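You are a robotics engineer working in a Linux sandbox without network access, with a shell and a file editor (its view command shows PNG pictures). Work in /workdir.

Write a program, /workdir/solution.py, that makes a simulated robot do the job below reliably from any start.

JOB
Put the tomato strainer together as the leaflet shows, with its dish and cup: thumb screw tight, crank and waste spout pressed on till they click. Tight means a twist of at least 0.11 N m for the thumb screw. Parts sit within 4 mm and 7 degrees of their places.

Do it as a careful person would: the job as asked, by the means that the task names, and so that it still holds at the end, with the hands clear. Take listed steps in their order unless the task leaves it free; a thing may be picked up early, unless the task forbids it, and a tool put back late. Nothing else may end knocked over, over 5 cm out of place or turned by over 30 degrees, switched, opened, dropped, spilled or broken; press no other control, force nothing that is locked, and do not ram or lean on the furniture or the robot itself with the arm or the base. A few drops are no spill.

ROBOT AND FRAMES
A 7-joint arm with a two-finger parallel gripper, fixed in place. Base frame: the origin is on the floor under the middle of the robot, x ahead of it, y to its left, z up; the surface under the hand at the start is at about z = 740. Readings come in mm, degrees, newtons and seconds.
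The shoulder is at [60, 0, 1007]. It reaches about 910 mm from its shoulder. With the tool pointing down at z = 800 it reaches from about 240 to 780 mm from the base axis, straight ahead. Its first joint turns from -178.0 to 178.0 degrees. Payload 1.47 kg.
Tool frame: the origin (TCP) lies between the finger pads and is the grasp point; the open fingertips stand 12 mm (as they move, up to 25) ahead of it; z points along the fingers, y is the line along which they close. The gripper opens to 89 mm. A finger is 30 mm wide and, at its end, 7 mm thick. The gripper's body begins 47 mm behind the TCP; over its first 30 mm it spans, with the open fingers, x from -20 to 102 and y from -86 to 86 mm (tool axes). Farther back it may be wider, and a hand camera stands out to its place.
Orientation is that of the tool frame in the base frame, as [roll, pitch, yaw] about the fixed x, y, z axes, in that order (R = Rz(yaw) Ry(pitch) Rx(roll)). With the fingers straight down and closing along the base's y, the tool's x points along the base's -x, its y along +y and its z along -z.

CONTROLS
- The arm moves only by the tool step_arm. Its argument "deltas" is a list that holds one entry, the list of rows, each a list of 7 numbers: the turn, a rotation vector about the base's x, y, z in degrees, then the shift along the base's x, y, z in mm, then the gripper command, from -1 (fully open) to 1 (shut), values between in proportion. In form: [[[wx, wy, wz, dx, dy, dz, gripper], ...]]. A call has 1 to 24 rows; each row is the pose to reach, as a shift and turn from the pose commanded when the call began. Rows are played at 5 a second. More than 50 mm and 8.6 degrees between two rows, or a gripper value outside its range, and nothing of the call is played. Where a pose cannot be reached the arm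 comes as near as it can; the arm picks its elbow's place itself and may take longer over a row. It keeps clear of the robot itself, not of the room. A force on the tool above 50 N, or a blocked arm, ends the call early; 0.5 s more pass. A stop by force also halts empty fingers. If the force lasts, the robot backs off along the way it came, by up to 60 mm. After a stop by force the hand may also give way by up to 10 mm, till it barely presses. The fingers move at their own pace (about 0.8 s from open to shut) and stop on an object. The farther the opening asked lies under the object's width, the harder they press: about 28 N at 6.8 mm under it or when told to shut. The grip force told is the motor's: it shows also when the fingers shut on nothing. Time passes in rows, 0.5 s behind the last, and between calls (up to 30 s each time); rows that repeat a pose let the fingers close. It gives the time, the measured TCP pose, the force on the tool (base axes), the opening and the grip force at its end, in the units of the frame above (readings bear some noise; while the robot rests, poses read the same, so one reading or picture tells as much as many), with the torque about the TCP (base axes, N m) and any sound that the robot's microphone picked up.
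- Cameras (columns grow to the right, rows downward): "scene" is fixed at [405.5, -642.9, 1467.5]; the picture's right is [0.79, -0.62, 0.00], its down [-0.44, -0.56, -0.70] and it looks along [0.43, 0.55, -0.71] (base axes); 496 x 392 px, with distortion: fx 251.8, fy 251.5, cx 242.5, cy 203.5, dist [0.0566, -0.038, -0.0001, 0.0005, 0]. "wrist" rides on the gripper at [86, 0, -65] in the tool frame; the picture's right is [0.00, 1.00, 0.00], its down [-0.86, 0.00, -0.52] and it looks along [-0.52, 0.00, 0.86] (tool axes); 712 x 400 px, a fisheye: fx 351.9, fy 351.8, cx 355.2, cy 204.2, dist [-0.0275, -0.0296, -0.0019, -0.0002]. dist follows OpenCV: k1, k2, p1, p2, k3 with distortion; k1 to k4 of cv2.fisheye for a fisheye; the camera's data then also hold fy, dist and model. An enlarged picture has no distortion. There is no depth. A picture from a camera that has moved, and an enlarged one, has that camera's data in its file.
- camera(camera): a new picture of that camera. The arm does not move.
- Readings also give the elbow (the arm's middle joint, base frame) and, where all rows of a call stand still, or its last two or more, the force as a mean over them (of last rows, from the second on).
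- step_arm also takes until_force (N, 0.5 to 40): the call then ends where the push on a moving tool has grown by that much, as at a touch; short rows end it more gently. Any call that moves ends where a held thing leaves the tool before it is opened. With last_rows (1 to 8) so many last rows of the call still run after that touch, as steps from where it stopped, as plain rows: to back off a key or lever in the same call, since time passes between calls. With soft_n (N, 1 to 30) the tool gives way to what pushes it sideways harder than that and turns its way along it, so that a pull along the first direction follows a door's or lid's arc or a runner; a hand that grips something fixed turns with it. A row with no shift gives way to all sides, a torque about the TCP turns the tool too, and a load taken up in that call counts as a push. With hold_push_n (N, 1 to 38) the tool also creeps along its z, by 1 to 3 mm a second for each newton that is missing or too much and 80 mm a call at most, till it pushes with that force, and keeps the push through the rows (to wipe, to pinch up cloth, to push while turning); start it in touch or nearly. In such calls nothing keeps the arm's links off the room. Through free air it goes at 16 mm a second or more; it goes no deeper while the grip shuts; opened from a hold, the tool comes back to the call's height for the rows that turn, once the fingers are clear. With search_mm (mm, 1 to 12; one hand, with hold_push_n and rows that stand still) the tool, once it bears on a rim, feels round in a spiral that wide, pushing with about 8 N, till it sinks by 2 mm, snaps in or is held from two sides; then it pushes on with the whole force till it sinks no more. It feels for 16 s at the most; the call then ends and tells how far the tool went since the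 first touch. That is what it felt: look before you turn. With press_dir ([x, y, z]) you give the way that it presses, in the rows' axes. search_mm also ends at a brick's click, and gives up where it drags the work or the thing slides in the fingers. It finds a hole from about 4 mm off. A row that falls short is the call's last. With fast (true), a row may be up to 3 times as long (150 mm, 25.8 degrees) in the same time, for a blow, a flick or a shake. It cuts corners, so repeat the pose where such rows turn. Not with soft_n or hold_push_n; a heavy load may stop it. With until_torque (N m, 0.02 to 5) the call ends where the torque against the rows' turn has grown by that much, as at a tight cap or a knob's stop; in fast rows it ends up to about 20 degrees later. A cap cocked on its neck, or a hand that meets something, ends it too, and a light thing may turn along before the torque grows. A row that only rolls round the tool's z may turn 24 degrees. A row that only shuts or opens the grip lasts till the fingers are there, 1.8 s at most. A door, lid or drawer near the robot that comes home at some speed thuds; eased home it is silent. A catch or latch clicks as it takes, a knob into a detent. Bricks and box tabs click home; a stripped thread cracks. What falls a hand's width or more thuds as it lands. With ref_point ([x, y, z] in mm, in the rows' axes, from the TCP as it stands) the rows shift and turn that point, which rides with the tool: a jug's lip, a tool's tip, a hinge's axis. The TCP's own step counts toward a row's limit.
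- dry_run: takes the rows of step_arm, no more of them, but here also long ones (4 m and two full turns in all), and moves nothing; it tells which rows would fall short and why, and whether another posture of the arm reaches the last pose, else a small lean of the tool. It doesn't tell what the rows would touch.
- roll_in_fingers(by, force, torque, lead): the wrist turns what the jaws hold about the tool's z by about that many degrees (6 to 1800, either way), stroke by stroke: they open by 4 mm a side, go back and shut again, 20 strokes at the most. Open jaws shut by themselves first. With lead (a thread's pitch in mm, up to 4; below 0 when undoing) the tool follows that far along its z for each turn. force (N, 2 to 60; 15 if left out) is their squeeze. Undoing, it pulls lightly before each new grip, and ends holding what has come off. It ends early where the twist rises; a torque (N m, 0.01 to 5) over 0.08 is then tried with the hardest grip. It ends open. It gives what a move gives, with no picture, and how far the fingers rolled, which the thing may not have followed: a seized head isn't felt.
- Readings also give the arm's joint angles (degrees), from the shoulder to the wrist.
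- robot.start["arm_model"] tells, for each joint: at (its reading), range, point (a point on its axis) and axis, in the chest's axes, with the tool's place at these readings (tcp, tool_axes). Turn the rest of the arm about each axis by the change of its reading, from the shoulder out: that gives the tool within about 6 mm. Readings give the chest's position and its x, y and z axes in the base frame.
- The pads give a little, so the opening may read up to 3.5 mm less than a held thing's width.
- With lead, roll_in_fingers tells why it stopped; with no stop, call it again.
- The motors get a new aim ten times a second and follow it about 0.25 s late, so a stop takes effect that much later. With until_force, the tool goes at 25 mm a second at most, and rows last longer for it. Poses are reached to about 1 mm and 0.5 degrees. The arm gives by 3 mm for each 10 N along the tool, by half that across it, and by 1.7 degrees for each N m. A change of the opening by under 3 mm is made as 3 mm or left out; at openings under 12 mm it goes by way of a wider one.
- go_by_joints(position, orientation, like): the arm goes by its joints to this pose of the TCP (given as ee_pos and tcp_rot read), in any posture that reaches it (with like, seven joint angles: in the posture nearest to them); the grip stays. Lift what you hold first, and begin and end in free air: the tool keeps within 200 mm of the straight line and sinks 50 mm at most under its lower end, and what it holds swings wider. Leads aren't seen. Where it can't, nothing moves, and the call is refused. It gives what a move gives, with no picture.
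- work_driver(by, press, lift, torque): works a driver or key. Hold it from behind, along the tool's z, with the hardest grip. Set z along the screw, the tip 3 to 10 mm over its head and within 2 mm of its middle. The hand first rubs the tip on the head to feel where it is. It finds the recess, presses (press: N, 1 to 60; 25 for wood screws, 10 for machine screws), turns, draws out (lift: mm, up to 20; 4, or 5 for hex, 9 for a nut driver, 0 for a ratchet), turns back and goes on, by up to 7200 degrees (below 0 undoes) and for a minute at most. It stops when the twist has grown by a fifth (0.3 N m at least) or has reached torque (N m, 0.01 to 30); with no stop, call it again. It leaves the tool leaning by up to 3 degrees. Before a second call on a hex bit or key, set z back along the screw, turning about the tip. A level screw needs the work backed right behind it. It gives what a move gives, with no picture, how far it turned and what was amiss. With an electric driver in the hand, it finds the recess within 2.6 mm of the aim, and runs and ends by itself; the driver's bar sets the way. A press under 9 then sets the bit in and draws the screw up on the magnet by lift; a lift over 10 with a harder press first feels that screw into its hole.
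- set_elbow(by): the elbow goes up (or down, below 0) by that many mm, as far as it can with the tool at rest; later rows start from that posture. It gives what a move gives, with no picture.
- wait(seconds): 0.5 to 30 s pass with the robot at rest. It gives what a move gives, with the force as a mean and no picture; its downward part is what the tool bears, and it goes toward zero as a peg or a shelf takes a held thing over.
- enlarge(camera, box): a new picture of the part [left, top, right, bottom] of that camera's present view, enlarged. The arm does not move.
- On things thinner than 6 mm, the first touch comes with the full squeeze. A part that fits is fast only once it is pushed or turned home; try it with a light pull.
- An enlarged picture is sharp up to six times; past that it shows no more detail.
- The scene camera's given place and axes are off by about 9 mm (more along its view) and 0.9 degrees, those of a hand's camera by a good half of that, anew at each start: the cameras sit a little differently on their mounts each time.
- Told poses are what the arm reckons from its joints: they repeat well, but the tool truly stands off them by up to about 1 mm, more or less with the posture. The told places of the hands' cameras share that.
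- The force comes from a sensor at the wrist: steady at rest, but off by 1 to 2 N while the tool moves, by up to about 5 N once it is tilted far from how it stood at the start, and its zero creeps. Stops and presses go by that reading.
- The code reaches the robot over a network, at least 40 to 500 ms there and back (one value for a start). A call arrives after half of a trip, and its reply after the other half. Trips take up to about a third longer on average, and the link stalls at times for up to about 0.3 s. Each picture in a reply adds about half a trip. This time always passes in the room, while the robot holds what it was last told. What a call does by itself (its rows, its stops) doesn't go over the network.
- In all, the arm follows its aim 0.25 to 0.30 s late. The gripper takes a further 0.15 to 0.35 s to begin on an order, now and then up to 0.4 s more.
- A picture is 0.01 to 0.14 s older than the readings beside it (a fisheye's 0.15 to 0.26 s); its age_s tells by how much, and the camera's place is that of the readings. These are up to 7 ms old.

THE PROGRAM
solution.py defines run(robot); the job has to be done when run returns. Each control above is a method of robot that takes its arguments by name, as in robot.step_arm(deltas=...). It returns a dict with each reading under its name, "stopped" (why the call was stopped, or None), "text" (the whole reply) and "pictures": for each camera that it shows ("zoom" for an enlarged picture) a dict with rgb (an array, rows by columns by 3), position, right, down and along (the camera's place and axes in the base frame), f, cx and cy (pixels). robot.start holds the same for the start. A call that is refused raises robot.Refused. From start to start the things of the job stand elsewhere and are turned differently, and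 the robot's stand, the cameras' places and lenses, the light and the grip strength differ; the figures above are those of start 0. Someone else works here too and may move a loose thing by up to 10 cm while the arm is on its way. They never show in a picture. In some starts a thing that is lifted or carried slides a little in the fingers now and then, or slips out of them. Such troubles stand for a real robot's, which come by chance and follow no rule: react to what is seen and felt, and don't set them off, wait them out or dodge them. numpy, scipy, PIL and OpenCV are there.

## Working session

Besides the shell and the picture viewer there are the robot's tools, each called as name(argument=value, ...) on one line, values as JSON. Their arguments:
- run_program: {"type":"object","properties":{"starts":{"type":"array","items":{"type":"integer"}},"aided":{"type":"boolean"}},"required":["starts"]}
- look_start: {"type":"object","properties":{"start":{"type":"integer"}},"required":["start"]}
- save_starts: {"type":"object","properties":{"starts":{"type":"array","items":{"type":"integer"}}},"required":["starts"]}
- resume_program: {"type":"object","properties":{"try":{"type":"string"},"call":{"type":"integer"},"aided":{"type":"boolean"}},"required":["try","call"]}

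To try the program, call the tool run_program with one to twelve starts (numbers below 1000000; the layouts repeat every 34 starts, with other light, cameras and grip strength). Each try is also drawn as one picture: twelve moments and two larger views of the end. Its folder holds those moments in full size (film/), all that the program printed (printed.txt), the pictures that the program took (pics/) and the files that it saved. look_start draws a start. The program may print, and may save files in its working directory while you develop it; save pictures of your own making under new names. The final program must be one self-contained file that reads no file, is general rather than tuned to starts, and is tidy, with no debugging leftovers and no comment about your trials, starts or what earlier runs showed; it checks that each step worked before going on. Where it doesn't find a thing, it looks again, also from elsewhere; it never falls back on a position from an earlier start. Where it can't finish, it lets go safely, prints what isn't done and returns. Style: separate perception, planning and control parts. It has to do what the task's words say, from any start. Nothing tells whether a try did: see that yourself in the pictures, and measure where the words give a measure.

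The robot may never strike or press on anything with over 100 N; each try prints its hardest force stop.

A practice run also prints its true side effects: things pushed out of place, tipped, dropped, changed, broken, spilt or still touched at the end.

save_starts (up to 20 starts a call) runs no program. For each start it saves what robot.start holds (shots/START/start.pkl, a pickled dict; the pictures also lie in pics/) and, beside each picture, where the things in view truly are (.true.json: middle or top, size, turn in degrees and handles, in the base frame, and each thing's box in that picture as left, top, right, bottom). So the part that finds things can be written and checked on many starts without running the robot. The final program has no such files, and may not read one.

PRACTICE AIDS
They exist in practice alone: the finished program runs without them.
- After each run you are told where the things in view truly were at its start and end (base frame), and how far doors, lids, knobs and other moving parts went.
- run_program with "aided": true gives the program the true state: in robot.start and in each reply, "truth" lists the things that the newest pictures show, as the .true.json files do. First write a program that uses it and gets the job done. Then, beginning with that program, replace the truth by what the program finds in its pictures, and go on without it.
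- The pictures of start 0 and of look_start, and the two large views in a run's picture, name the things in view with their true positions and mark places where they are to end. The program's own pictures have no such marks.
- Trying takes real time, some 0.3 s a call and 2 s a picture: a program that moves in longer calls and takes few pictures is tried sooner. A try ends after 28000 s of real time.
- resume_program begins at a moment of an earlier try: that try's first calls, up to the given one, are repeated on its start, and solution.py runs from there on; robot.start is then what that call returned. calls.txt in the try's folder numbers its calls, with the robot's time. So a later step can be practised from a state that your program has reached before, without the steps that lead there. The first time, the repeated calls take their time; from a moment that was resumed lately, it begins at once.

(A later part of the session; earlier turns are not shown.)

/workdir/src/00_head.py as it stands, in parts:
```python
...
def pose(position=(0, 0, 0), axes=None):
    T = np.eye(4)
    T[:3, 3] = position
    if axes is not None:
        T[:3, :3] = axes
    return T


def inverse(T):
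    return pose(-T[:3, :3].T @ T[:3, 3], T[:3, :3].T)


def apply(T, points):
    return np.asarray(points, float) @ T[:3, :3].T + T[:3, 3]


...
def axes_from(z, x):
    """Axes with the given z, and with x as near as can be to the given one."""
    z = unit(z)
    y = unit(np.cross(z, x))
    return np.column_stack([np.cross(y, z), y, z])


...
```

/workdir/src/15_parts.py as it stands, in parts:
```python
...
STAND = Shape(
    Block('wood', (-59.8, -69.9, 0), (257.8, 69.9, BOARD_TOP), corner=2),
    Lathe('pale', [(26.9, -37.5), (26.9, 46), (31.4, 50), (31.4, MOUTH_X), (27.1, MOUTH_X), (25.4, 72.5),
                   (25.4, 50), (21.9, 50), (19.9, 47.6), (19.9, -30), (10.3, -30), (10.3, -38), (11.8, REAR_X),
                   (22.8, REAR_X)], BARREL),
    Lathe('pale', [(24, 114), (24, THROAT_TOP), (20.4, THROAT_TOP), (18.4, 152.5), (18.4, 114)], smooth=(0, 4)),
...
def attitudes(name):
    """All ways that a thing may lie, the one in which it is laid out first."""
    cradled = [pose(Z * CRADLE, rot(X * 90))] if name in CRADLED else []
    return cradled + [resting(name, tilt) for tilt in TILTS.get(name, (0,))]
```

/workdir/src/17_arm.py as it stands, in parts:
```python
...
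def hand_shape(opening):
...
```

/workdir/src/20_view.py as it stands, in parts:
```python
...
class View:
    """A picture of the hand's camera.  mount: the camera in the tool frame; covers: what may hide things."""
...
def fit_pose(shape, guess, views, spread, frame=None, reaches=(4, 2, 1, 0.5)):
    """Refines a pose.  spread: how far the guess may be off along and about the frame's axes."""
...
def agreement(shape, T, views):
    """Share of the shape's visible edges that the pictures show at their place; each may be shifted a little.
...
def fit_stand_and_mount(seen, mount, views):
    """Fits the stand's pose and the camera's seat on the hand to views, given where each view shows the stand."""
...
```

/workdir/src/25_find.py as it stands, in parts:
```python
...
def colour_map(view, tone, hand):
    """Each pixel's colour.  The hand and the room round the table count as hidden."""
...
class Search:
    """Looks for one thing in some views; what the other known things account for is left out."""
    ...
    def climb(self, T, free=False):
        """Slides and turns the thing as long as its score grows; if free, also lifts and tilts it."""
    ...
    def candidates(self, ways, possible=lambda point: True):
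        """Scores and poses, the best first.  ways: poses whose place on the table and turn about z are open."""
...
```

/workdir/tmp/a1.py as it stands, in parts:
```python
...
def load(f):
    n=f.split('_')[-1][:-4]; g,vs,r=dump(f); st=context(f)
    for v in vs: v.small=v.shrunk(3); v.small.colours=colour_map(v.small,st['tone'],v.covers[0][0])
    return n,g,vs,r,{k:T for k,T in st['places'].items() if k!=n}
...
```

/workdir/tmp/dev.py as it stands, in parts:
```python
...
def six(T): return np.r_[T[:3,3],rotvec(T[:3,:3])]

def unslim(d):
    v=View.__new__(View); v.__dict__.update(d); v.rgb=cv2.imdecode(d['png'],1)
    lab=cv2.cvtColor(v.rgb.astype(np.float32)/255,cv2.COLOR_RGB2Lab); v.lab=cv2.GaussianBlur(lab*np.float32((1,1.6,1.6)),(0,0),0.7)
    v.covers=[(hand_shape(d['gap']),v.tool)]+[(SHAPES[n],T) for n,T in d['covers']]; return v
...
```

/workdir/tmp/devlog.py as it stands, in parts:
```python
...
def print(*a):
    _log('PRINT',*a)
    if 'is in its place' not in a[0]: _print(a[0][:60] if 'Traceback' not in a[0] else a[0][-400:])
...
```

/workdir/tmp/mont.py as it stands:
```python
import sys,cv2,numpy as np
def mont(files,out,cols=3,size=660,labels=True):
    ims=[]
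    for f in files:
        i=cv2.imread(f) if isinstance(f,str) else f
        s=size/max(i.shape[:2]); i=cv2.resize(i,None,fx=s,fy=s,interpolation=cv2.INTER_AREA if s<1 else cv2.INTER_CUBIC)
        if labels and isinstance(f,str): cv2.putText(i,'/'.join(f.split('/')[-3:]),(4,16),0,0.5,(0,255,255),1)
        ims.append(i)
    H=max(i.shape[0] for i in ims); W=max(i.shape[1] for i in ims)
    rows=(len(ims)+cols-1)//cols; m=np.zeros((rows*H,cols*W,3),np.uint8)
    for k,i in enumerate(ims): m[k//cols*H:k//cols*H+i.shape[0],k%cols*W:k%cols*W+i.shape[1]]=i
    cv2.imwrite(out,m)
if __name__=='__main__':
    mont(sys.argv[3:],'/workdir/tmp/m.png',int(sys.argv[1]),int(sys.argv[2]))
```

```bash
cd /workdir && cat src/33_route.py src/32_room.py src/30_paths.py
```

```text
class Router:
    """Finds a clear way of the hand to a goal: the cheapest chain of legs between stations strewn round both ends.

    A leg is (the poses to go through, the joint angles at the last, whether the joints lead).  It is
    a line, a curve such as evenly turning joints would draw, or a swing of the joints themselves.
    """
    STOP_COST, HEADROOM = 150.0, 150.0

    def __init__(self, room, start, joints, goal, opening, chance):
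        self.room, self.opening, self.joints = room, opening, joints
        self.stations = [start, goal, *self.strewn(start, goal, chance)]
        self.spots = np.array([coordinates(T) for T in self.stations])
        gaps = np.array([room.clearance(start, opening, joints), room.clearance(goal, opening)])
        self.least = np.minimum(gaps - 1, 0.7 * gaps)
        self.posture = lru_cache(None)(self.posture)

    def height(self, tool):
        return self.room.hand_points(tool, self.opening)[:, 2].min() - TABLE

    def strewn(self, start, goal, chance):
        """Poses over both ends, along the way that the joints would take, and at random in between."""
        steps = [0 * Z] + [60 * bearing(turn) for turn in range(0, 360, 90)]
        for end, lift, step in product((start, goal), (30, 65, 110, 160, 230), steps):
            yield shifted(end, Z * lift + step)
        for joints, lift in product(np.linspace(self.joints, best_posture(goal), 6)[1:-1], (0, 70, 150)):
            yield shifted(tool_pose(joints), Z * lift)
        a, b = coordinates(start), coordinates(goal)
        for count in range(130):
            position = a[:3] + chance.uniform(-0.1, 1.1) * (b - a)[:3] + chance.normal(0, 100, 3)
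            turn = a[3:] + np.clip(chance.uniform(-0.3, 1.3), 0, 1) * (b - a)[3:]
            lean = turn[:2] + chance.normal(0, 22, 2) * (count % 4 == 0)
            T = pose(position, rot((*lean, 0)) @ tool_axes(turn[2]))
            height = Room.MARGIN + 3 + 300 * chance.uniform() ** (2 if self.room.load else 1)
            yield shifted(T, Z * (height - self.height(T)))

    def hazard(self, tool):
        """The empty hand does well to pass over all loose parts; a load, to stay low and well over the table."""
        if not self.room.load:
            return 1 + 3 * np.clip((self.HEADROOM - self.height(tool)) / 60, 0, 1)
        name, held = self.room.load
        points = apply(tool @ held, SHAPES[name].points)
        fall = max(points[:, 2].min() - TABLE, 0)
        return 1 + fall / 100 + 6 * fall / max(self.room.from_table_edge(points.mean(0)) + 10, 5)

    def is_clear(self, tool, joints):
        """Whether a pose keeps the margin, which narrows to the ends."""
        far = np.linalg.norm((self.spots[:2] - coordinates(tool)) * AS_LENGTH, axis=1)
        margin = min(Room.MARGIN, *(self.least + 0.12 * np.maximum(far - 25, 0)))
        return joints is not None and tool[2, 2] < 0.5 and self.room.clearance(tool, self.opening, joints) >= margin

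    def posture(self, station):
        joints = best_posture(self.stations[station])
        return joints if self.is_clear(self.stations[station], joints) else None

    def tracked(self, joints, poses):
        """The leg through the poses, as a list; None if it isn't clear or the arm can't follow it."""
        steps = []
        for T in path_through([tool_pose(joints), *poses], 20, 6):
            joints = followed(joints, T)
            if joints is None:
                return None
            steps.append((T, joints))
        return [(poses, joints, False)] if all(self.is_clear(*step) for step in coarse_first(steps)) else None

    def line(self, joints, station):
        return self.tracked(joints, [self.stations[station]])

    def curve(self, joints, station):
        poses = [tool_pose(angles) for angles in evenly(joints, self.posture(station))[1:-1:2]]
        return self.tracked(joints, poses + [self.stations[station]])

    def swing(self, joints, station):
        """Legs that are each as direct as the robot wants them; None if the way isn't clear."""
        steps = [(tool_pose(angles), angles) for angles in evenly(joints, self.posture(station))]
        ends = [steps[i] for i in breaks_in(np.array([T[:3, 3] for T, _ in steps]))]
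        if any(is_cramped(angles) for _, angles in ends):  # the robot might pick another posture, and so another way
            return self.curve(joints, station)
        if not all(self.is_clear(*step) for step in coarse_first(steps[1:-1])):
            return None
        return [([T], angles, True) for T, angles in ends]

    def way(self, manner, strain):
        """A list of legs in that manner, or None.  strain: how much more awkward than need be the arm may arrive."""
        hazards = np.array([self.hazard(T) for T in self.stations])
        lengths = np.linalg.norm((self.spots[:, None] - self.spots) * AS_LENGTH, axis=2)
        costs = lengths * (hazards[:, None] + hazards) / 2 + self.STOP_COST
        limit = awkwardness(best_posture(self.stations[1])) + strain

        @lru_cache(None)
        def legs(chain):
            """The legs along a chain of stations; its first link that fails is struck off."""
            before = legs(chain[:-1]) if len(chain) > 2 else []
            if before is None:
                return None
            a, b = chain[-2:]
            is_step = min(a, b) < 2 and is_near(self.stations[a], self.stations[b], 240, 30)
            more = (Router.line if is_step else manner)(self, before[-1][1] if before else self.joints, b)
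            if more is None or (b == 1 and awkwardness(more[-1][1]) > limit):
                costs[a, b] = np.inf
                return None
            return before + more

        for _ in range(700):
            chain = cheapest_chain(costs)
            blocked = [station for station in chain[1:] if self.posture(station) is None]
            costs[:, blocked] = np.inf
            if not chain or (not blocked and legs(chain)):
                return legs(chain) if chain else None
        return None


# =============================================================================
# Planning: keeping clear of things
# =============================================================================

OBSTACLES = {**SHAPES,
             'rest': Shape(Block('wood', (-277.5, -32, 0), (277.5, 32, 10)),
                           Block('wood', (-277.5, -26, 0), (277.5, 26, 45))),
             'block': Shape(SHAPES['block'].solids[0]),
             'leaflet': Shape(*(Block('pale', (-210, -30 * (side < 0), 0), (210, 30 * (side > 0), 282),
                                      pose((0, -96.5 * side, 0), rot(X * -20 * side))) for side in (-1, 1)))}

# What has to be free about the stand: where the crank swings, and where auger and screen come in.
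WORK_SPACE = Shape(rod('pale', (88, -158), (88, -65), place=BARREL),
                   rod('pale', (45, MOUTH_X), (45, 400), place=BARREL))


@lru_cache(None)
def part_skin(name):
    return SHAPES[name].skin(9)


class Room:
    """Where things are, and what the hand holds: (name, pose in the tool frame) or None."""
    FAR, MARGIN, FOREARM_RADIUS = 40.0, 25.0, 65.0

    def __init__(self):
        self.places = {}
        self.load = None
        self.table = None

    @contextmanager
    def supposing(self, name, place):
        """The room as it would be with a thing at that place, or without it."""
        places = self.places
        self.places = {other: T for other, T in {**places, name: place}.items() if T is not None}
        try:
            yield
        finally:
            self.places = places

    def centre(self, name):
        return apply(self.places[name], SHAPES[name].centre)

    def is_over(self, name, point, margin=0.0):
        """Whether the point lies over a thing's outline."""
        if name not in self.places:
            return False
        local, points = apply(inverse(self.places[name]), point)[:2], SHAPES[name].points[:, :2]
        return bool(np.all((local > points.min(0) - margin) & (local < points.max(0) + margin)))

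    def may_lie_at(self, point):
        return not self.is_over('leaflet', point) and (self.table is None or self.from_table_edge(point) > -30)

    def from_table_edge(self, point):
        return cv2.pointPolygonTest(self.table, (float(point[0]), float(point[1])), True)

    def from_work_space(self, points):
        return WORK_SPACE.distance(self.places['stand'], points).min()

    def is_in_the_way(self, name):
        return name in self.places and self.from_work_space(apply(self.places[name], part_skin(name))) < 0

    def gap(self, points, ignore=(), nearest=FAR):
        """How near the points come to the table or a thing."""
        if 'table' not in ignore:
            nearest = min(nearest, points[:, 2].min() - TABLE)
        for name, T in self.places.items():
            shape = OBSTACLES[name]
            if name in ignore:
                continue
            local = apply(inverse(T), points)
            near = np.all((local > shape.points.min(0) - nearest) & (local < shape.points.max(0) + nearest), axis=1)
            if near.any():
                nearest = min(nearest, shape.distance(T, points[near]).min())
        return nearest

    def hand_points(self, tool, opening, loaded=True):
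        points = hand_skin(round(opening))
        if self.load and loaded:
            points = np.vstack([points, apply(self.load[1], part_skin(self.load[0]))])
        return apply(tool, points)

    def clearance(self, tool, opening, joints=None, ignore=(), loaded=True):
        """How near the arm, the hand and its load come to anything; minus infinity out of reach."""
        joints = best_posture(tool) if joints is None else joints
        if joints is None:
            return -np.inf
        elbow, wrist = elbow_and_wrist(joints)
        forearm = self.gap(np.linspace(elbow[0], wrist[0], 8), set(ignore) - {'table'}, self.FAR + self.FOREARM_RADIUS)
        return min(self.gap(self.hand_points(tool, opening, loaded), ignore), forearm - self.FOREARM_RADIUS)


# =============================================================================
# Planning: paths
# =============================================================================

def lean_and_facing(T):
    """A tool pose's swing away from straight down, and its facing, counted so that the last joint can follow."""
    lean = shortest_turn(-Z, T[:3, 2])
    outward = heading(T[:3, 3] - WRIST_TO_TCP[2] * T[:3, 2] - SHOULDER)
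    return lean, outward + wrapped(heading(rot(-lean) @ T[:3, 0]) - outward)


AS_LENGTH = np.array([1, 1, 1, 4, 4, 4])


def coordinates(T):
    """A tool pose's position, lean and facing."""
    lean, facing = lean_and_facing(T)
    return np.r_[T[:3, 3], lean[:2], facing]


def path_through(poses, stride, turn=7.5):
    """Poses along straight lines through the given ones, at most a stride and a turn apart."""
    path = []
    for a, b in zip(poses, poses[1:]):
        (lean_a, facing_a), (lean_b, facing_b) = lean_and_facing(a), lean_and_facing(b)
        if abs(wrapped(facing_b - facing_a)) < 20:
            facing_b = facing_a + wrapped(facing_b - facing_a)
        sweep = np.hypot(norm(lean_b - lean_a), facing_b - facing_a) * 1.1
        count = int(max(norm(b[:3, 3] - a[:3, 3]) / stride, sweep / turn)) + 1
        for t in np.arange(1, count + 1) / count:
            path.append(pose(a[:3, 3] + t * (b[:3, 3] - a[:3, 3]),
                             rot(lean_a + t * (lean_b - lean_a)) @ tool_axes(facing_a + t * (facing_b - facing_a))))
    return path


def evenly(start, end):
    """Joint angles from the one set to the other, in steps that move the tool little."""
    return np.linspace(start, end, int(np.abs((end - start) * (3, 3, 2, 2, 1, 1, 0.7)).max() / 7) + 3)


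def breaks_in(points):
    """Where to cut a bent way, so that no piece strays far from a straight line or sags under its ends."""
    aside = np.linalg.norm(points[:, None] - np.linspace(points[0], points[-1], 20), axis=2).min(1).max()
    if aside < 120 and points[:, 2].min() > points[[0, -1], 2].min() - 25:
        return [len(points) - 1]
    half = len(points) // 2
    return breaks_in(points[:half + 1]) + [half + i for i in breaks_in(points[half:])]


def coarse_first(steps):
    return steps[4::8] + steps[::8] + steps[2::4] + steps[1::2]


def cheapest_chain(costs):
    """The stations from the first to the second by the cheapest links; empty if they aren't linked."""
    before, chain = dijkstra(costs, indices=0, return_predecessors=True)[1], [1]
    while chain[0] > 0:
        chain.insert(0, int(before[chain[0]]))
    return tuple(chain) if chain[0] == 0 else ()
```

```bash
cd /workdir && cat src/35_plan.py; cut -c1-200 runs/044_start82/log.txt | grep -v SHORT | sed -n '/STEP fit crank/,$p' | grep -E "crank|hung|STEP|levelled|TRUTH|heard"
```

```text
# =============================================================================
# Planning: where to look from, how to take a part and how to put it down
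# =============================================================================

HOVER = 60.0


def cheapest(candidates, surcharge, least=0.0):
    """The best of some (cost, item) pairs, given a surcharge that is slow to reckon and seldom under least."""
    best = np.inf, None
    for cost, item in sorted(candidates, key=itemgetter(0)):
        if cost + least >= best[0]:
            break
        best = min(best, (cost + surcharge(item), item), key=itemgetter(0))
    return best


def spun(T, direction, count):
    """T turned about its own z in equal steps, from where that direction of it points most nearly down."""
    down = -T[2, :3]
    first = heading(down) - heading(direction) if count > 2 and min(norm(down[:2]), norm(direction[:2])) > 0.2 else 0
    return [T @ pose(axes=rot(Z * (first + step * 360 / count))) for step in range(count)]


def bother(tool, near=None):
    """A first guess at how unhandy a tool pose is; with near, also how far it is from that pose."""
    lean, facing = lean_and_facing(tool)
    cost = 0.15 * norm(lean) + 0.06 * abs(wrapped(facing - heading(tool[:3, 3]))) + (np.inf if norm(lean) > 95 else 0)
    if near is not None:
        cost += 0.6 * turn_between(tool, near) + 0.2 * norm((tool - near)[:2, 3])
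    return cost


def comes_from_above(tool):
    return tool[2, 2] < -0.3 and abs(tool[2, 1]) < 0.6


def over_table(tool, opening):
    """How much more room than it needs the hand has over the table."""
    return apply(tool, hand_skin(round(opening)))[:, 2].min() - TABLE - 0.8


def ways_to_lay(name, grip, opening):
    """Costs and poses in which the hand, at that pose in a part's frame, can leave it on or just over the table."""
    ways = []
    for rank, tilt in enumerate(TILTS[name]):
        spins = spun(resting(name, tilt), grip[:3, 2], 16 if SHAPES[name].round and tilt % 180 else 1)
        for T in spins[:2] + spins[15:]:
            lift = max(0.2 - over_table(T @ grip, opening), 0)
            if comes_from_above(T @ grip) and lift < 10:
                cost = 110 * rank + 0.3 * angle_between((T @ grip)[:3, 2], -Z) + 12 * lift
                ways.append((cost, shifted(T, Z * lift)))
    T = on_table(name, pose(axes=tool_axes(0)) @ inverse(grip))
    return ways or [(400, shifted(T, Z * max(0.2 - over_table(T @ grip, opening), 0)))]


def above(out):
    """From where a part is lined up with its seat to where it arrives: a level way in is begun from above."""
    return Z * 45 * (1 - abs(out[2]))


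class Planner:
    """Chooses tool poses that the arm reaches at ease and that keep the hand clear."""
    REGRIP = 150.0

    def __init__(self, room):
        self.room = room
        self.seat_costs = {}
        self.failed_grasps = []
        self.layings = Counter()
        self.kept_free = []  # points that the hand has to get at, from the robot's side

    def trouble(self, tools, opening, ignore=(), least=1.0, bend=38.0):
        """What it costs to be at all these tool poses; infinite if one is out of reach or not clear.

        least: the gap that the hand has to keep; bend: how far the elbow has to stay bent.
        """
        strain, gap = 0.0, np.inf
        for tool in tools:
            joints = best_posture(tool) if over_table(tool, opening) > 0 else None
            if joints is None or joints[3] < bend:
                return np.inf
            strain = max(strain, awkwardness(joints)[0] + 60 * is_cramped(joints))
            gap = min(gap, self.room.clearance(tool, opening, joints, ('table', *ignore), loaded=False))
            if gap < least:
                return np.inf
        return 0.6 * strain + 2 * max(7 - gap, 0)

    def vantage(self, mount, target, distance, facing=None, lean=31.0):
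        """A tool pose whose camera looks at the target from about that far, facing and lean; or None."""
        facing = heading(target) if facing is None else facing
        wanted = tool_axes(facing, lean)
        others = [tool_axes(facing + turn, tip, towards)
                  for turn in (0, 25, -25, 50, -50, 90, -90, 135, -135)
                  for tip in (0, 15, 30, 45, 60, 75) for towards in (None, heading(target))]
        candidates = []
        for R, more in product([wanted] + others, (0, 50, 110)):
            ray = R @ mount[:3, :3] @ rot(X * 8)[:, 2]
            tool = pose(target - (distance + more) * ray - R @ mount[:3, 3], R)
            candidates.append((0.5 * turn_between(R, wanted) + 0.25 * more, tool))
        return cheapest(candidates, lambda tool: 0.3 * self.trouble([tool], FULL_OPENING, least=Room.MARGIN + 5))[1]

    def seating(self, name, held, home, opening, near=None, **limits):
        """The cost and the tool pose that put a part, held so, at its home."""
        seat, grip = SEATS[name], inverse(held)
        out = self.room.places['stand'][:3, :3] @ seat.out
        tools = [T @ grip for T in spun(home, grip[:3, 2], 2 if name == 'dish' else 24)
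                 if name != 'crank' or T[2, 0] < 0.6]  # a crank that points steeply up would stay up
        shifts = (0 * Z, Z * HOVER, out * seat.lead / 2, out * seat.lead + above(out))
        return cheapest([(bother(tool, near), tool) for tool in tools], lambda tool: self.trouble(
            [shifted(tool, shift) for shift in shifts], opening, (name,), **limits))

    def onward(self, name, grip, home):
        """What it costs to seat a part with this grip, with some room for a part that sits a little askew."""
        if grip not in self.seat_costs:
            self.seat_costs[grip] = (np.inf if grip.makeshift else
                                     self.seating(name, inverse(grip.tool), home, grip.release, least=2, bend=44)[0])
        return self.seat_costs[grip]

    def straightening(self, home):
        """The tool pose with the open fingers on either side of the hanging crank's handle; or None."""
        out = heading(home[:3, 2])
        tools = [pose(apply(home, (68, 0, 58)), rot(bearing(out) * -roll) @ tool_axes(out + turn, tip, out))
                 @ pose(Z * (6 - fingertip(24)))
                 for turn, tip, roll in product((0, 180), (-30, -15, 0, 15), (0, 10, 20))]
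        return cheapest([(bother(tool), tool) for tool in tools], lambda tool: self.trouble(
            [tool, shifted(tool, Z * 45), shifted(tool, Z * 90)], 60, ('crank',), 5))[1]

    def pressing(self, point, out):
        """The tool pose with the shut fingers hanging before a point that faces out; or None."""
        tools = [pose(point + out * 27, tool_axes(heading(out) + turn, tip, heading(point)))
                 @ pose(Z * (7 - fingertip(0))) for turn, tip in product((0, 90, -90), (0, 20))]
        return cheapest([(bother(tool), tool) for tool in tools], lambda tool: self.trouble(
            [tool, shifted(tool, Z * HOVER), shifted(tool, -out * 27)], 0, ('crank', 'auger'), 4))[1]

    def grasp(self, name, place, home, near=None, regrip=True):
        """The cost and the (grip, tool pose) to take a part for its home, or else to lay it out anew."""
        is_cradled = self.room.is_over('rest', apply(place, SHAPES[name].centre), 5)
        ignore = ('rest',) if is_cradled else ()

        def surcharge(item):
            grip, tool = item
            if self.seat_costs.get(grip) == np.inf and not regrip:
                return np.inf
            way_down = [grip.drawn_back(tool, far) for far in (0, HOVER, 15, 35)]
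            cost = self.trouble(way_down, grip.opening, ignore, bend=36)
            cost += 40 * sum(is_near(tool, failed, 15, 18) for failed in self.failed_grasps)
            if cost == np.inf or self.onward(name, grip, home) < np.inf:
                return cost + self.seat_costs.get(grip, 0)
            ways = ways_to_lay(name, grip.tool, grip.opening) if regrip else []
            return cost + self.REGRIP * (1 + self.layings[name]) + min((way[0] for way in ways), default=np.inf)

        candidates = [(grip, T @ grip.tool) for grip in GRIPS[name]
                      for T in spun(place, grip.approach, {'dish': 2, 'crank': 1}.get(name, 24))]
        with self.room.supposing(name, place):
            return cheapest([(grip.cost + bother(tool, near) + 90 * abs(tool[2, 1]), (grip, tool))
                             for grip, tool in candidates
                             if comes_from_above(tool) and not (is_cradled and abs(tool[2, 1]) > 0.3)], surcharge)

    def hindrance(self, name, home, loose):
        """The nearest of some loose parts without which a part could be gripped; or None."""
        room = self.room
        for far, other in sorted((norm(room.centre(other) - room.centre(name)), other) for other in loose):
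            with room.supposing(other, None):
                if far < 300 and self.grasp(name, room.places[name], home)[1]:
                    return other
        return None

    def room_at(self, name, points, enough):
        """How much room a part at these points leaves to other things, to the work and to the table's edge."""
        room = self.room
        lanes = [np.linalg.norm((points - point * share)[:, :2], axis=1).min() - 110
                 for point in self.kept_free for share in (0.7, 0.85, 1)]
        return min(room.gap(points, ('table', name), enough), room.from_work_space(points) + 10,
                   min(room.from_table_edge(point) for point in points) - 50, *lanes)

    def free_spots(self, name, radius, near):
        """Costs and points of the table with room for a part's radius and for the hand; a few, well apart."""
        spots, picked = [], []
        for x, y in product(range(0, 900, 25), range(-800, 900, 25)):
            spot, far, wanted = np.array([x, y, TABLE + 8]), np.hypot(x, y), radius + 60
            if 380 < far < 830 and self.room.from_table_edge(spot) > 0:
                free = self.room_at(name, np.array([spot, spot + Z * 60]), wanted)
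                if free > radius + 18:
                    spots.append((0.04 * abs(far - 560) + 0.15 * max(far - 720, 0) + 0.1 * norm(spot - near)
                                  + 0.7 * (wanted - free), spot))
        for cost, spot in sorted(spots, key=itemgetter(0)):
            if len(picked) < 8 and all(norm(spot - other) > 90 for _, other in picked):
                picked.append((cost, spot))
        return picked

    def laying(self, name, held, near, home, opening):
        """The tool pose that lays a part, held so, on the table where it is handy; or None."""
        grip, shape, candidates = inverse(held), SHAPES[name], []
        self.layings[name] += 1
        ways = ways_to_lay(name, grip, opening)
        radius = np.linalg.norm((shape.points - shape.centre) @ min(ways, key=itemgetter(0))[1][:2, :3].T, axis=1).max()
        spots = self.free_spots(name, min(radius, 60), near)
        for (unhandy, way), (cost, spot), yaw in product(ways, spots, range(0, 360, 30)):
            centre = apply(way, shape.centre)
            T = shifted(turned(way, Z * yaw, centre), (spot - centre) * (1, 1, 0))
            candidates.append((cost + unhandy + 3 * bother(T @ grip), T))
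        easiest = min(2 * self.REGRIP, *(other.cost + self.onward(name, other, home) for other in GRIPS[name]))

        def surcharge(T):
            if self.room_at(name, apply(T, part_skin(name)), 15) < 15:
                return np.inf
            cost = self.trouble([shifted(T @ grip, Z * lift) for lift in (0, HOVER)], opening, (name,))
            return cost if cost == np.inf else cost + min(self.grasp(name, T, home, regrip=False)[0], 2 * self.REGRIP)

        T = cheapest(candidates, surcharge, least=easiest + 40)[1]
        return None if T is None else T @ grip


[216 534s] STEP fit crank cpu 58
[216 534s]   grasp crank cost 17 #44 [404. 182. 769.] lean 0>108 face 18
[221 542s]    lying crank q=0.80 moved [ 0.5 -1.6  0.2] 1deg err [-0.1 -0.5  0.1] (true [400.0, 194.0, 751.0] -163.0/90)
[221 542s]   grasp crank cost 18 #44 [405. 180. 769.] lean 0>-60 face 17
[225 550s]   took crank gap 6.7 22.1
[227 551s]    held crank q=0.94 gap 6.7 change [-0.5  0.2  0.9  1.  -0.5  0.7] err [-0.2  0.1 -0.5] (true [399.0, 194.0, 781.0] -163.0/90)
[234 563s]    held crank q=0.91 gap 6.7 change [-0.  -0.1  0.1 -0.2  0.2 -0. ] err [-0.6 -0.3  0.2] (true [603.0, 186.0, 836.0] -180.0/91)
[235 569s]    step_arm None ['heard: snap'] F [ 0.   3.8 -0.9] gap 6.7
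[236 570s]   push crank True short by -0.8 [609. 144. 854.] lean 15>-176 face 1 F [ 2.1  8.6 -2.4] gap 6.7 j [ 22.  38. -11.  82.  10.  76.   8.]
[241 585s]    seated crank q=0.98 offsets [0.6 1.5 0.4] in stand [-53.6   0.3 103.4] err [-0.1 -0.6 -0.2] (true [565.0, 160.0, 810.0] 0.0/90)
[241 585s] STEP hang_crank crank cpu 63
[241 585s]   hang crank 9.0
[252 607s]    seated crank q=0.89 offsets [0.6 1.  0.5] in stand [-53.6   0.1 103.8] err [ 0.2 -0.7 -0.2] (true [569.0, 160.0, 810.0] 4.0/90)
[252 607s]   hung True 1.6
[252 607s] PRINT The crank is in its place.
[252 607s] STEP fit spout cpu 64
[278 654s]    step_arm None ['heard: snap'] F [ 0.5 -5.4  0.1] gap 35.5
[282 658s] STEP level_spout spout cpu 68
[296 684s]   levelled True [ 0.6 -0.7 -0.3]
[296 684s] STEP fit hopper cpu 69
[320 725s] STEP fit plunger cpu 75
[364 809s] STEP keep hopper cpu 94
[368 815s]    TRUTH moved plunger [654.0, 177.0, 789.0] -> [575.0, 351.0, 758.0] -64.0 92
[379 832s]    TRUTH moved plunger [575.0, 351.0, 758.0] -> [575.0, 350.0, 788.0] -64.0 92
[384 842s]    TRUTH moved plunger [575.0, 350.0, 788.0] -> [570.0, 69.0, 1056.0] -86.0 1
[395 865s]    TRUTH moved plunger [571.0, 69.0, 1056.0] -> [570.0, 70.0, 941.0] -87.0 0
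[395 865s] STEP keep dish cpu 98
[397 867s] STEP keep cup cpu 98
```

```bash
cd /workdir && cut -c1-220 runs/044_start82/log.txt | grep -v SHORT | sed -n '/STEP fit plunger/,$p' | grep -v "lying plunger q=0.[0-4]" | head -60; echo; cut -c1-220 runs/044_start80/log.txt | grep -v SHORT | sed -n '/STEP fit cup/,/cup is in its/p' | grep -v "lying cup q=0.[0-4]" | head -40; ls runs/044_start82 | grep -v -E "pkl|jpg|state"
```

```text
[320 725s] STEP fit plunger cpu 75
[320 725s]   grasp plunger cost 16 #2 [707. 295. 876.] lean 20>30 face 30
[325 732s]    lying plunger q=0.91 moved [-0.3 -1.7  0.6] 1deg err [-0.6 -0.4  0.8] (true [708.0, 294.0, 804.0] -153.0/0)
[325 732s]   grasp plunger cost 19 #2 [707. 293. 876.] lean 20>29 face 29
[329 740s]   took plunger gap 31.4 22.7
[331 742s]    held plunger q=0.89 gap 31.4 change [ 0.2  0.1 -0.1 -0.   0.2 -0. ] err [-0.3 -0.2  0.8] (true [708.0, 293.0, 834.0] -153.0/0)
[331 742s]    carry line [708. 293.] h31 > [648. 152.] h255 > [570.  70.] h253
[332 746s]    step_arm stopped in row 6: the held thing left the tool; the commanded pose is now the measured one [] F [-0.2 -0.4 -0.5] gap 0.0
[332 746s] PRINT Trouble with the plunger: the plunger slipped out of the fingers.
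[332 746s]  search plunger [675.3 223.2 884.7] 0
[347 765s]    lying plunger q=0.83 moved [-0.4 -0.7  0.1] 1deg err [-1.2 -0.8  0.2] (true [655.0, 177.0, 758.0] -66.0/92)
[347 765s]    lying plunger q=0.83 moved [1.6 0.8 0.1] 1deg err [-1.2 -0.8  0.2] (true [655.0, 177.0, 758.0] -66.0/92)
[347 765s]    lying plunger q=0.83 moved [-0.5 -0.7  0.7] 1deg err [-1.2 -0.8  0.1] (true [655.0, 177.0, 758.0] -66.0/92)
[347 765s]    lying plunger q=0.83 moved [1.5 0.8 1.9] 0deg err [-1.2 -0.8  0. ] (true [655.0, 177.0, 758.0] -66.0/92)
[347 765s]    lying plunger q=0.83 moved [-0.6 -0.6  1.2] 1deg err [-1.2 -0.8  0.1] (true [655.0, 177.0, 758.0] -66.0/92)
[347 765s]    anyhow plunger q=0.83 z [-0.82, -0.57, -0.04] err [-1.2 -0.8  0.2] (true [655.0, 177.0, 758.0] -66.0/92)
[347 765s]    confirm plunger [706.9 213.7 760.9] True
[347 765s]   grasp plunger cost 302 #29 [646. 176. 774.] lean 15>-46 face 35
[352 780s]    lying plunger q=0.80 moved [0.5 0.2 0.4] 0deg err [-0.6 -0.7  0.4] (true [655.0, 177.0, 758.0] -66.0/92)
[352 780s]   grasp plunger cost 303 #29 [647. 176. 774.] lean 15>-45 face 35
[356 789s]   took plunger gap 21.5 22.7
[358 790s]    held plunger q=0.77 gap 21.5 change [ 0.   0.   0.2 -0.  -0.1  0. ] err [ 0.1 -0.7 -0.3] (true [654.0, 177.0, 789.0] -66.0/92)
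[358 790s]   laying plunger [569. 347. 774.] lean 2>30 face 30
[358 790s]    carry line [654. 176.] h30 > [651. 311.] h28 > [575. 350.] h40
[362 806s]    step_arm stopped in row 12: force  [] F [-0.1  0.3  0.8] gap 21.5
[364 809s] STEP keep hopper cpu 94
[368 815s]    TRUTH moved plunger [654.0, 177.0, 789.0] -> [575.0, 351.0, 758.0] -64.0 92
[368 815s]    seated hopper q=0.93 offsets [-1.   0.5  0. ] in stand [ -0.   -0.5 138.8] err [-0.7 -0.3 -0.2] (true [570.0, 70.0, 923.0] 125.0/0)
[368 815s]   grasp plunger cost 56 #19 [527. 322. 769.] lean 2>30 face 30
[373 823s]    lying plunger q=0.86 moved [-0.9 -0.1 -0.1] 0deg err [-0.2 -0.9  0.3] (true [575.0, 351.0, 758.0] -64.0/92)
[373 823s]   grasp plunger cost 56 #19 [526. 322. 769.] lean 2>30 face 30
[377 831s]   took plunger gap 31.4 23.0
[379 832s]    TRUTH moved plunger [575.0, 351.0, 758.0] -> [575.0, 350.0, 788.0] -64.0 92
[379 832s]    held plunger q=0.92 gap 31.4 change [ 0.1  0.2  0.5 -0.  -0.2  0.1] err [-0.5 -0.2 -0.6] (true [575.0, 350.0, 788.0] -64.0/92)
[379 832s]    carry line [575. 350.] h29 > [611. 269.] h195 > [570. 130.] h283 > [570.  70.] h253
[384 842s]    TRUTH moved plunger [575.0, 350.0, 788.0] -> [570.0, 69.0, 1056.0] -86.0 1
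[384 842s]    stand from here [-0.  0. -0.]
[387 845s]    held plunger q=0.91 gap 31.4 change [ 0.1  0.1 -0.   0.  -0.1  0. ] err [-0.7  0.6  1.1] (true [571.0, 69.0, 1056.0] -87.0/0)
[389 855s]    step_arm stopped in row 18: force  [] F [ 1.5 -0.1  0.4] gap 31.4
[389 855s]   push plunger True short by 0.1 [577.  58. 998.] lean 90>120 face -60 F [ 1.5 -0.1  0.4] gap 31.4 j [-18.  56.   2.  60.  63. 131.  54.]
[395 865s]    TRUTH moved plunger [571.0, 69.0, 1056.0] -> [570.0, 70.0, 941.0] -87.0 0
[395 865s]    seated plunger q=0.89 offsets [0.5 0.7 0.5] in stand [ -0.6  -0.  138.3] err [-0.8  0.2  1.5] (true [570.0, 70.0, 941.0] -87.0/0)
[395 865s] PRINT The plunger is in its place.
[395 865s] STEP keep dish cpu 98
[397 867s]    seated dish q=0.97 offsets [0.2 0.3 0.3] in stand [124.1  -0.3  14.2] err [-0.7  0.7  0.2] (true [570.0, -55.0, 775.0] -90.0/0)
[397 867s] STEP keep cup cpu 98
[399 868s]    seated cup q=0.87 offsets [-0.3  1.1  0.1] in stand [211.7   1.   13.7] err [-0.4  0.1 -0.4] (true [571.0, -142.0, 780.0] 58.0/0)
[404 876s] PRINT The strainer is put together.
[404 876s] END cpu 99

[49 77s] STEP fit cup cpu 13
[49 77s]   grasp cup cost 6 #0 [ 548. -354.  791.] lean 0>0 face -36
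[55 86s]    lying cup q=1.00 moved [-0.4 -0.2 -0.2] 1deg err [ 0.4  0.2 -0.2] (true [547.0, -354.0, 766.0] -162.0/0)
[55 86s]   grasp cup cost 8 #0 [ 547. -354.  791.] lean 0>-62 face -38
[59 95s]   took cup gap 54.9 24.9
[61 96s]    held cup q=0.96 gap 54.9 change [ 0.7  0.1 -0.1 -0.1 -0.1 -0. ] err [ 0.5 -0.2 -0.7] (true [547.0, -354.0, 796.0] -162.0/0)
[61 96s]    carry line [ 547. -354.] h29 > [ 638. -176.] h28 > [570.   8.] h64
[62 98s]    step_arm stopped in row 7: the held thing left the tool; the commanded pose is now the measured one [] F [-0.7 -0.9  0.5] gap 4.0
[62 98s] PRINT Trouble with the cup: the arm was stopped on its way: stopped in row 7: the held thing left the tool; the commanded pose is now the measured one.
[64 99s] PRINT Trouble with the cup: the cup slipped out of the fingers.
[64 99s]  search cup [ 626.4 -198.1  768.4] 0
[79 120s]    lying cup q=0.99 moved [-0.2 -0.3 -0.3] 1deg err [ 0.  -0.  -0.3] (true [609.0, -262.0, 766.0] -165.0/0)
[79 120s]    lying cup q=1.00 moved [-0.2 -0.3  0.4] 2deg err [ 0.  -0.  -0.4] (true [609.0, -262.0, 766.0] -165.0/0)
[79 120s]    lying cup q=0.99 moved [ 1.1 -0.4  0.4] 3deg err [ 0.  -0.  -0.4] (true [609.0, -262.0, 766.0] -165.0/0)
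[79 120s]    lying cup q=0.53 moved [-0.1  0.1 -0.4] 1deg err [-0.5  0.3  4.6] (true [609.0, -262.0, 766.0] -165.0/0)
[79 120s]    anyhow cup q=1.00 z [-0.0, 0.0, 1.0] err [ 0.  -0.  -0.4] (true [609.0, -262.0, 766.0] -165.0/0)
[79 120s]    confirm cup [ 611.6 -265.   792. ] True
[79 120s]   grasp cup cost 6 #0 [ 609. -262.  790.] lean 0>-81 face -34
[84 133s]    lying cup q=1.00 moved [-0.1  0.4 -0. ] 2deg err [-0.1  0.3 -0.4] (true [609.0, -262.0, 766.0] -165.0/0)
[84 133s]   grasp cup cost 8 #1 [ 609. -262.  790.] lean 0>-37 face -32
[88 141s]   took cup gap 54.9 24.8
[90 142s]    held cup q=0.96 gap 54.9 change [ 0.2  0.1 -0.   0.2 -0.2  0. ] err [-0.3 -0.  -0.5] (true [610.0, -262.0, 796.0] -165.0/0)
[90 142s]    carry line [ 610. -262.] h29 > [570.   8.] h64
[93 147s]    stand from here [-0.   0.1 -0.4]
[96 150s]    held cup q=0.95 gap 54.9 change [ 0.  0. -0.  0.  0. -0.] err [0.4 0.4 0. ] (true [570.0, 7.0, 830.0] -72.0/0)
[97 155s]    step_arm stopped in row 22: force  [] F [ 0.8 -0.2  1.2] gap 54.9
[97 155s]   push cup True short by 0.2 [570.   7. 804.] lean 0>4 face 60 F [ 0.8 -0.2  1.2] gap 54.9 j [-13.  21.  14. 119.  -8.  40. -53.]
[101 160s]    seated cup q=0.97 offsets [-0.2  1.   0.1] in stand [211.1   0.1  13.8] err [ 0.3 -0.3 -0. ] (true [570.0, 9.0, 780.0] -72.0/0)
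[101 160s] PRINT The cup is in its place.
calls.txt
film
film.png
log.txt
pics
printed.txt
solution.py
```

```bash
cd /workdir && grep -h -B3 -A1 "left the tool" runs/0[3-4]*_start*/log.txt | grep -E "carry|left the tool|took" | cut -c1-170 | head -150
```

```text
[858 1994s]    carry line [636. 283.] h122 > [710. 260.] h232 > [785.  82.] h144 > [ 716. -135.] h62 > [ 625. -375.] h40
[862 2010s]    step_arm stopped in row 12: the held thing left the tool; the commanded pose is now the measured one [] F [-0.3  0.  -0.3] gap 0.0
[1118 2505s]    carry line [637. 283.] h121 > [637. 283.] h151 > [695. 151.] h245 > [ 699. -249.] h47 > [ 625. -375.] h40
[1122 2521s]    step_arm stopped in row 17: the held thing left the tool; the commanded pose is now the measured one [] F [-0.1  0.4 -0.1] gap 0.0
[1447 3195s]    carry line [659. -20.] h96 > [ 595. -166.] h49 > [550.  25.] h40
[1448 3201s]    step_arm stopped in row 6: the held thing left the tool; the commanded pose is now the measured one [] F [-0.1  0.4  0. ] gap 0.0
[419 923s]    step_arm stopped in row 3: the held thing left the tool; the commanded pose is now the measured one [] F [ 0.4  0.  -0.2] gap 35.0
[421 926s]   took bushing gap 29.6 3.0
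[1199 2504s]    carry line [766. 431.] h27 > [778. 291.] h213 > [ 748. -195.] h72 > [ 625. -350.] h40
[1201 2520s]    step_arm stopped in row 11: the held thing left the tool; the commanded pose is now the measured one ['heard: thud'] F [-0.8  0.4 -0.1] gap 0.0
[238 498s]    step_arm stopped in row 1: the held thing left the tool; the commanded pose is now the measured one [] F [-0.5 -0.2  1. ] gap 0.0
[422 1014s]    step_arm stopped in row 3: the held thing left the tool; the commanded pose is now the measured one [] F [ 0.9 -0.1 -0.8] gap 25.5
[424 1017s]   took bushing gap 29.1 4.0
[426 1019s]    carry line [574. 450.] h29 > [621. 309.] h134
[434 1036s]    step_arm stopped in row 11: the held thing left the tool; the commanded pose is now the measured one [] F [ 0.5  1.7 -1.8] gap 27.9
[265 520s]    step_arm stopped in row 17: the held thing left the tool; the commanded pose is now the measured one [] F [-0.2  1.2  0.5] gap 31.0
[197 491s]    step_arm stopped in row 3: the held thing left the tool; the commanded pose is now the measured one [] F [ 0.  -0.1  0.4] gap 32.4
[199 494s]   took bushing gap 29.5 5.2
[110 180s]    step_arm stopped in row 4: the held thing left the tool; the commanded pose is now the measured one [] F [ 0.1  0.  -0.2] gap 8.3
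[110 180s]   took screen gap 8.3 2.2
[290 815s]   took hopper gap 6.4 25.2
[292 816s]    carry line [709. 537.] h31 > [691. 358.] h49 > [626. 275.] h182 > [570. 219.] h184
[293 825s]    step_arm stopped in row 7: the held thing left the tool; the commanded pose is now the measured one [] F [-0.8  1.4 -0.7] gap 0.0
[354 970s]   took plunger gap 31.6 26.1
[356 971s]    carry line [544. 617.] h30 > [638. 392.] h36 > [627. 333.] h251 > [570. 219.] h252
[357 976s]    step_arm stopped in row 8: the held thing left the tool; the commanded pose is now the measured one [] F [-1.1  1.3 -1.1] gap 0.0
[353 1010s]   took plunger gap 31.7 27.7
[355 1011s]    carry line [517. 454.] h31 > [641. 358.] h277 > [620. 269.] h253
[356 1016s]    step_arm stopped in row 3: the held thing left the tool; the commanded pose is now the measured one [] F [ 0.4  0.5 -0.6] gap 0.0
[305 746s]    carry line [551. 526.] h29 > [551. 526.] h94 > [597. 378.] h176 > [603. 336.] h124
[306 750s]    step_arm stopped in row 3: the held thing left the tool; the commanded pose is now the measured one [] F [ 0.1  0.1 -0.8] gap 0.0
[264 635s]    step_arm stopped in row 3: the held thing left the tool; the commanded pose is now the measured one [] F [-0.1 -0.4 -0.3] gap 30.9
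[266 638s]   took bushing gap 29.6 3.7
[111 236s]    step_arm stopped in row 4: the held thing left the tool; the commanded pose is now the measured one [] F [ 0.4 -0.6  0.2] gap 27.1
[111 236s]   took screen gap 27.1 0.1
[235 646s]   took crank gap 6.8 27.8
[237 647s]    carry line [462. 337.] h29 > [586. 413.] h28 > [653. 336.] h139
[238 650s]    step_arm stopped in row 5: the held thing left the tool; the commanded pose is now the measured one [] F [ 0.  -0.8 -0.2] gap 0.0
[216 561s]    step_arm stopped in row 3: the held thing left the tool; the commanded pose is now the measured one [] F [ 0.7 -0.1  0.5] gap 30.9
[216 561s]   took bushing gap 30.9 0.0
[200 542s]    step_arm stopped in row 3: the held thing left the tool; the commanded pose is now the measured one [] F [-0.1  0.8 -0.3] gap 0.0
[200 542s]   took crank gap 0.0 20.8
[352 798s]    carry line [616.  71.] h107 > [620.  74.] h127
[353 800s]    step_arm stopped in row 1: the held thing left the tool; the commanded pose is now the measured one ['heard: snap'] F [ 0.6 -0.1  0.1] gap 0.0
[442 1034s]    carry line [621.  57.] h108 > [620.  74.] h127
[443 1039s]    carry curve [619.  57.] h118 > [620.  74.] h127
[444 1041s]    step_arm stopped in row 1: the held thing left the tool; the commanded pose is now the measured one [] F [ 0.6 -0.1  0.7] gap 0.0
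[543 1312s]    carry line [620.  53.] h110 > [620.  74.] h127
[544 1319s]    carry curve [619.  56.] h119 > [620.  74.] h127
[545 1320s]    step_arm stopped in row 1: the held thing left the tool; the commanded pose is now the measured one [] F [ 0.6 -0.3  1. ] gap 0.0
[596 1439s]    carry line [619.  56.] h108 > [620.  74.] h127
[597 1445s]    carry curve [619.  60.] h120 > [620.  74.] h127
[598 1447s]    step_arm stopped in row 1: the held thing left the tool; the commanded pose is now the measured one [] F [ 0.7 -0.5  1.1] gap 8.4
[598 1447s] PRINT Trouble with the spout: the arm was stopped on its way: stopped in row 1: the held thing left the tool; the commanded pose is now the measured one.
[654 1564s]    carry line [619.  48.] h109 > [620.  74.] h126
[655 1569s]    carry curve [616.  59.] h117 > [620.  74.] h126
[656 1570s]    step_arm stopped in row 1: the held thing left the tool; the commanded pose is now the measured one [] F [ 0.9 -0.2  0.9] gap 24.9
[688 1626s]    carry line [588.  -5.] h101 > [620.  74.] h127
[689 1630s]    carry curve [618.  48.] h121 > [620.  74.] h127
[690 1632s]    step_arm stopped in row 1: the held thing left the tool; the commanded pose is now the measured one [] F [ 0.7 -0.6  1. ] gap 0.0
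[238 586s]   took crank gap 6.7 28.0
[240 587s]    carry line [424. 422.] h31 > [456. 360.] h85 > [654. 385.] h139
[241 589s]    step_arm stopped in row 3: the held thing left the tool; the commanded pose is now the measured one [] F [-0.3  0.4 -0.2] gap 0.0
[220 557s]    step_arm stopped in row 3: the held thing left the tool; the commanded pose is now the measured one [] F [-0.9 -0.5 -0.2] gap 28.9
[220 557s]   took bushing gap 28.9 0.1
[430 1064s]    carry line [ 362. -290.] h69 > [ 514. -221.] h44 > [574.  24.] h124
[431 1070s]    step_arm stopped in row 4: the held thing left the tool; the commanded pose is now the measured one [] F [-0.4 -0.6 -0.2] gap 0.0
[59 95s]   took cup gap 54.9 24.9
[61 96s]    carry line [ 547. -354.] h29 > [ 638. -176.] h28 > [570.   8.] h64
[62 98s]    step_arm stopped in row 7: the held thing left the tool; the commanded pose is now the measured one [] F [-0.7 -0.9  0.5] gap 4.0
[62 98s] PRINT Trouble with the cup: the arm was stopped on its way: stopped in row 7: the held thing left the tool; the commanded pose is now the measured one.
[329 740s]   took plunger gap 31.4 22.7
[331 742s]    carry line [708. 293.] h31 > [648. 152.] h255 > [570.  70.] h253
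[332 746s]    step_arm stopped in row 6: the held thing left the tool; the commanded pose is now the measured one [] F [-0.2 -0.4 -0.5] gap 0.0
[144 278s]    carry line [494. 496.] h31 > [450. 450.] h40
[145 286s]    step_arm stopped in row 8: the held thing left the tool; the commanded pose is now the measured one [] F [-0.1 -0.1 -0.2] gap 0.0
[255 664s]    step_arm stopped in row 3: the held thing left the tool; the commanded pose is now the measured one [] F [ 0.  -0.5  0.1] gap 30.0
[257 667s]   took bushing gap 30.0 4.4
[383 915s]   took plunger gap 31.6 27.7
[385 916s]    carry line [433. 575.] h30 > [570. 279.] h283 > [570. 219.] h253
[386 921s]    step_arm stopped in row 12: the held thing left the tool; the commanded pose is now the measured one [] F [-0.2 -0.5 -0.3] gap 4.7
[386 921s] PRINT Trouble with the plunger: the arm was stopped on its way: stopped in row 12: the held thing left the tool; the commanded pose is now the measured one.
```

```bash
cd /workdir && cat > tmp/cal1.py <<'EOF'
exec(open('/workdir/tmp/dev.py').read())
from PIL import Image
def load_cal(d):
    sv=pickle.load(open(glob.glob(d+'/d*_survey.pkl')[0],'rb'))
    st=pickle.load(open(sorted(glob.glob(d+'/s*.state'))[0],'rb'))
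    told=st['told']; js=sorted(glob.glob(d+'/pics/*.json'))
    wr=[j for j in js if j.endswith('wrist.json')][1:]
    j0=json.load(open(wr[0])); t0=sv[0][0]['tool']
    off=np.array([86,0,-65.]); c=np.array(j0['position'])-apply(t0,off)
    views=[]
    for j in [j for j in js if j.endswith('zoom.json')][:5]:
        p=json.load(open(j)); p['rgb']=np.array(Image.open(j[:-4]+'png').convert('RGB'))
        axes=axes_from(p['along'],p['right'])@told[:3,:3].T
        tool=pose(np.array(p['position'])-c-axes@off,axes)
        views.append((p,tool))
    return dict(views=views,told=told,mount=st['mount'],stand=st['places']['stand'],tone=st['tone'],survey=[unslim(v) for v in sv[0]])
def mk(c,mount):
    vs=[View(p,tool,mount,[(hand_shape(88.8),tool)]) for p,tool in c['views']]
    for v in vs: v.colours=colour_map(v,c['tone'],v.covers[0][0])
    return vs
def rough_stand(c,mount):
    vs=c['survey']
    for v in vs: v.camera=v.tool@mount; v.colours=colour_map(v,c['tone'],v.covers[0][0])
    return Search('stand',vs,{}).candidates(attitudes('stand')[:1])[0][1]
def old(c,mount):
    stand=rough_stand(c,mount); vs=mk(c,mount); seen=[]
    for v in vs:
        rough=Search('stand',[v],{}).climb(stand)[1]
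        seen.append(fit_pose(STAND,rough,[v],(6,6,6,1,1,2),reaches=(6,4,2,1)))
    a0=[agreement(STAND,T,[v]) for T,v in zip(seen,vs)]
    T,m=fit_stand_and_mount(seen,mount,vs)
    return T,m,a0,[agreement(STAND,T,[v]) for v in vs]
if __name__=='__main__':
    for d in sys.argv[1:]:
        c=load_cal('runs/'+d); t=time.time()
        T,m,a0,a=old(c,c['told']); print(d,six(T),six(inverse(c['told'])@m),np.array(a0),np.array(a),f'{time.time()-t:.1f}s')
EOF
OMP_NUM_THREADS=1 python3 tmp/cal1.py 044_start69 044_start83 044_start87 044_start82 041_start35
```

```text
044_start69 [669.98 169.68 742.62  -0.02  -0.01 -89.37] [  4.3   -2.36 -20.1   -0.06  -0.06  -0.6 ] [0.42 0.34 0.91 0.29 0.96] [0.57 0.36 0.84 0.56 0.94] 3.0s
044_start83 [569.31 218.85 740.13  -0.08  -0.01 -90.08] [ -3.03   5.42 -10.24   0.56  -0.41   0.12] [0.88 0.29 0.93 0.89 0.94] [0.88 0.43 0.93 0.9  0.93] 2.9s
044_start87 [569.69 220.49 740.18  -0.     0.09 -89.98] [ -2.84  -1.76 -11.43   0.08   0.16  -0.29] [0.86 0.87 0.92 0.45 0.96] [0.86 0.89 0.93 0.9  0.95] 2.9s
044_start82 [569.42  70.14 740.15  -0.04   0.09 -90.02] [-4.06  1.2  -4.28  0.1  -0.15 -0.3 ] [0.86 0.82 0.89 0.73 0.95] [0.87 0.82 0.89 0.73 0.95] 2.9s
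041_start35 [668.55 170.15 739.84  -0.13   0.01 -89.97] [ 0.98 -0.75 -2.31 -0.45 -0.03 -0.06] [0.88 0.88 0.9  0.84 0.95] [0.87 0.87 0.91 0.74 0.95] 2.8s
```

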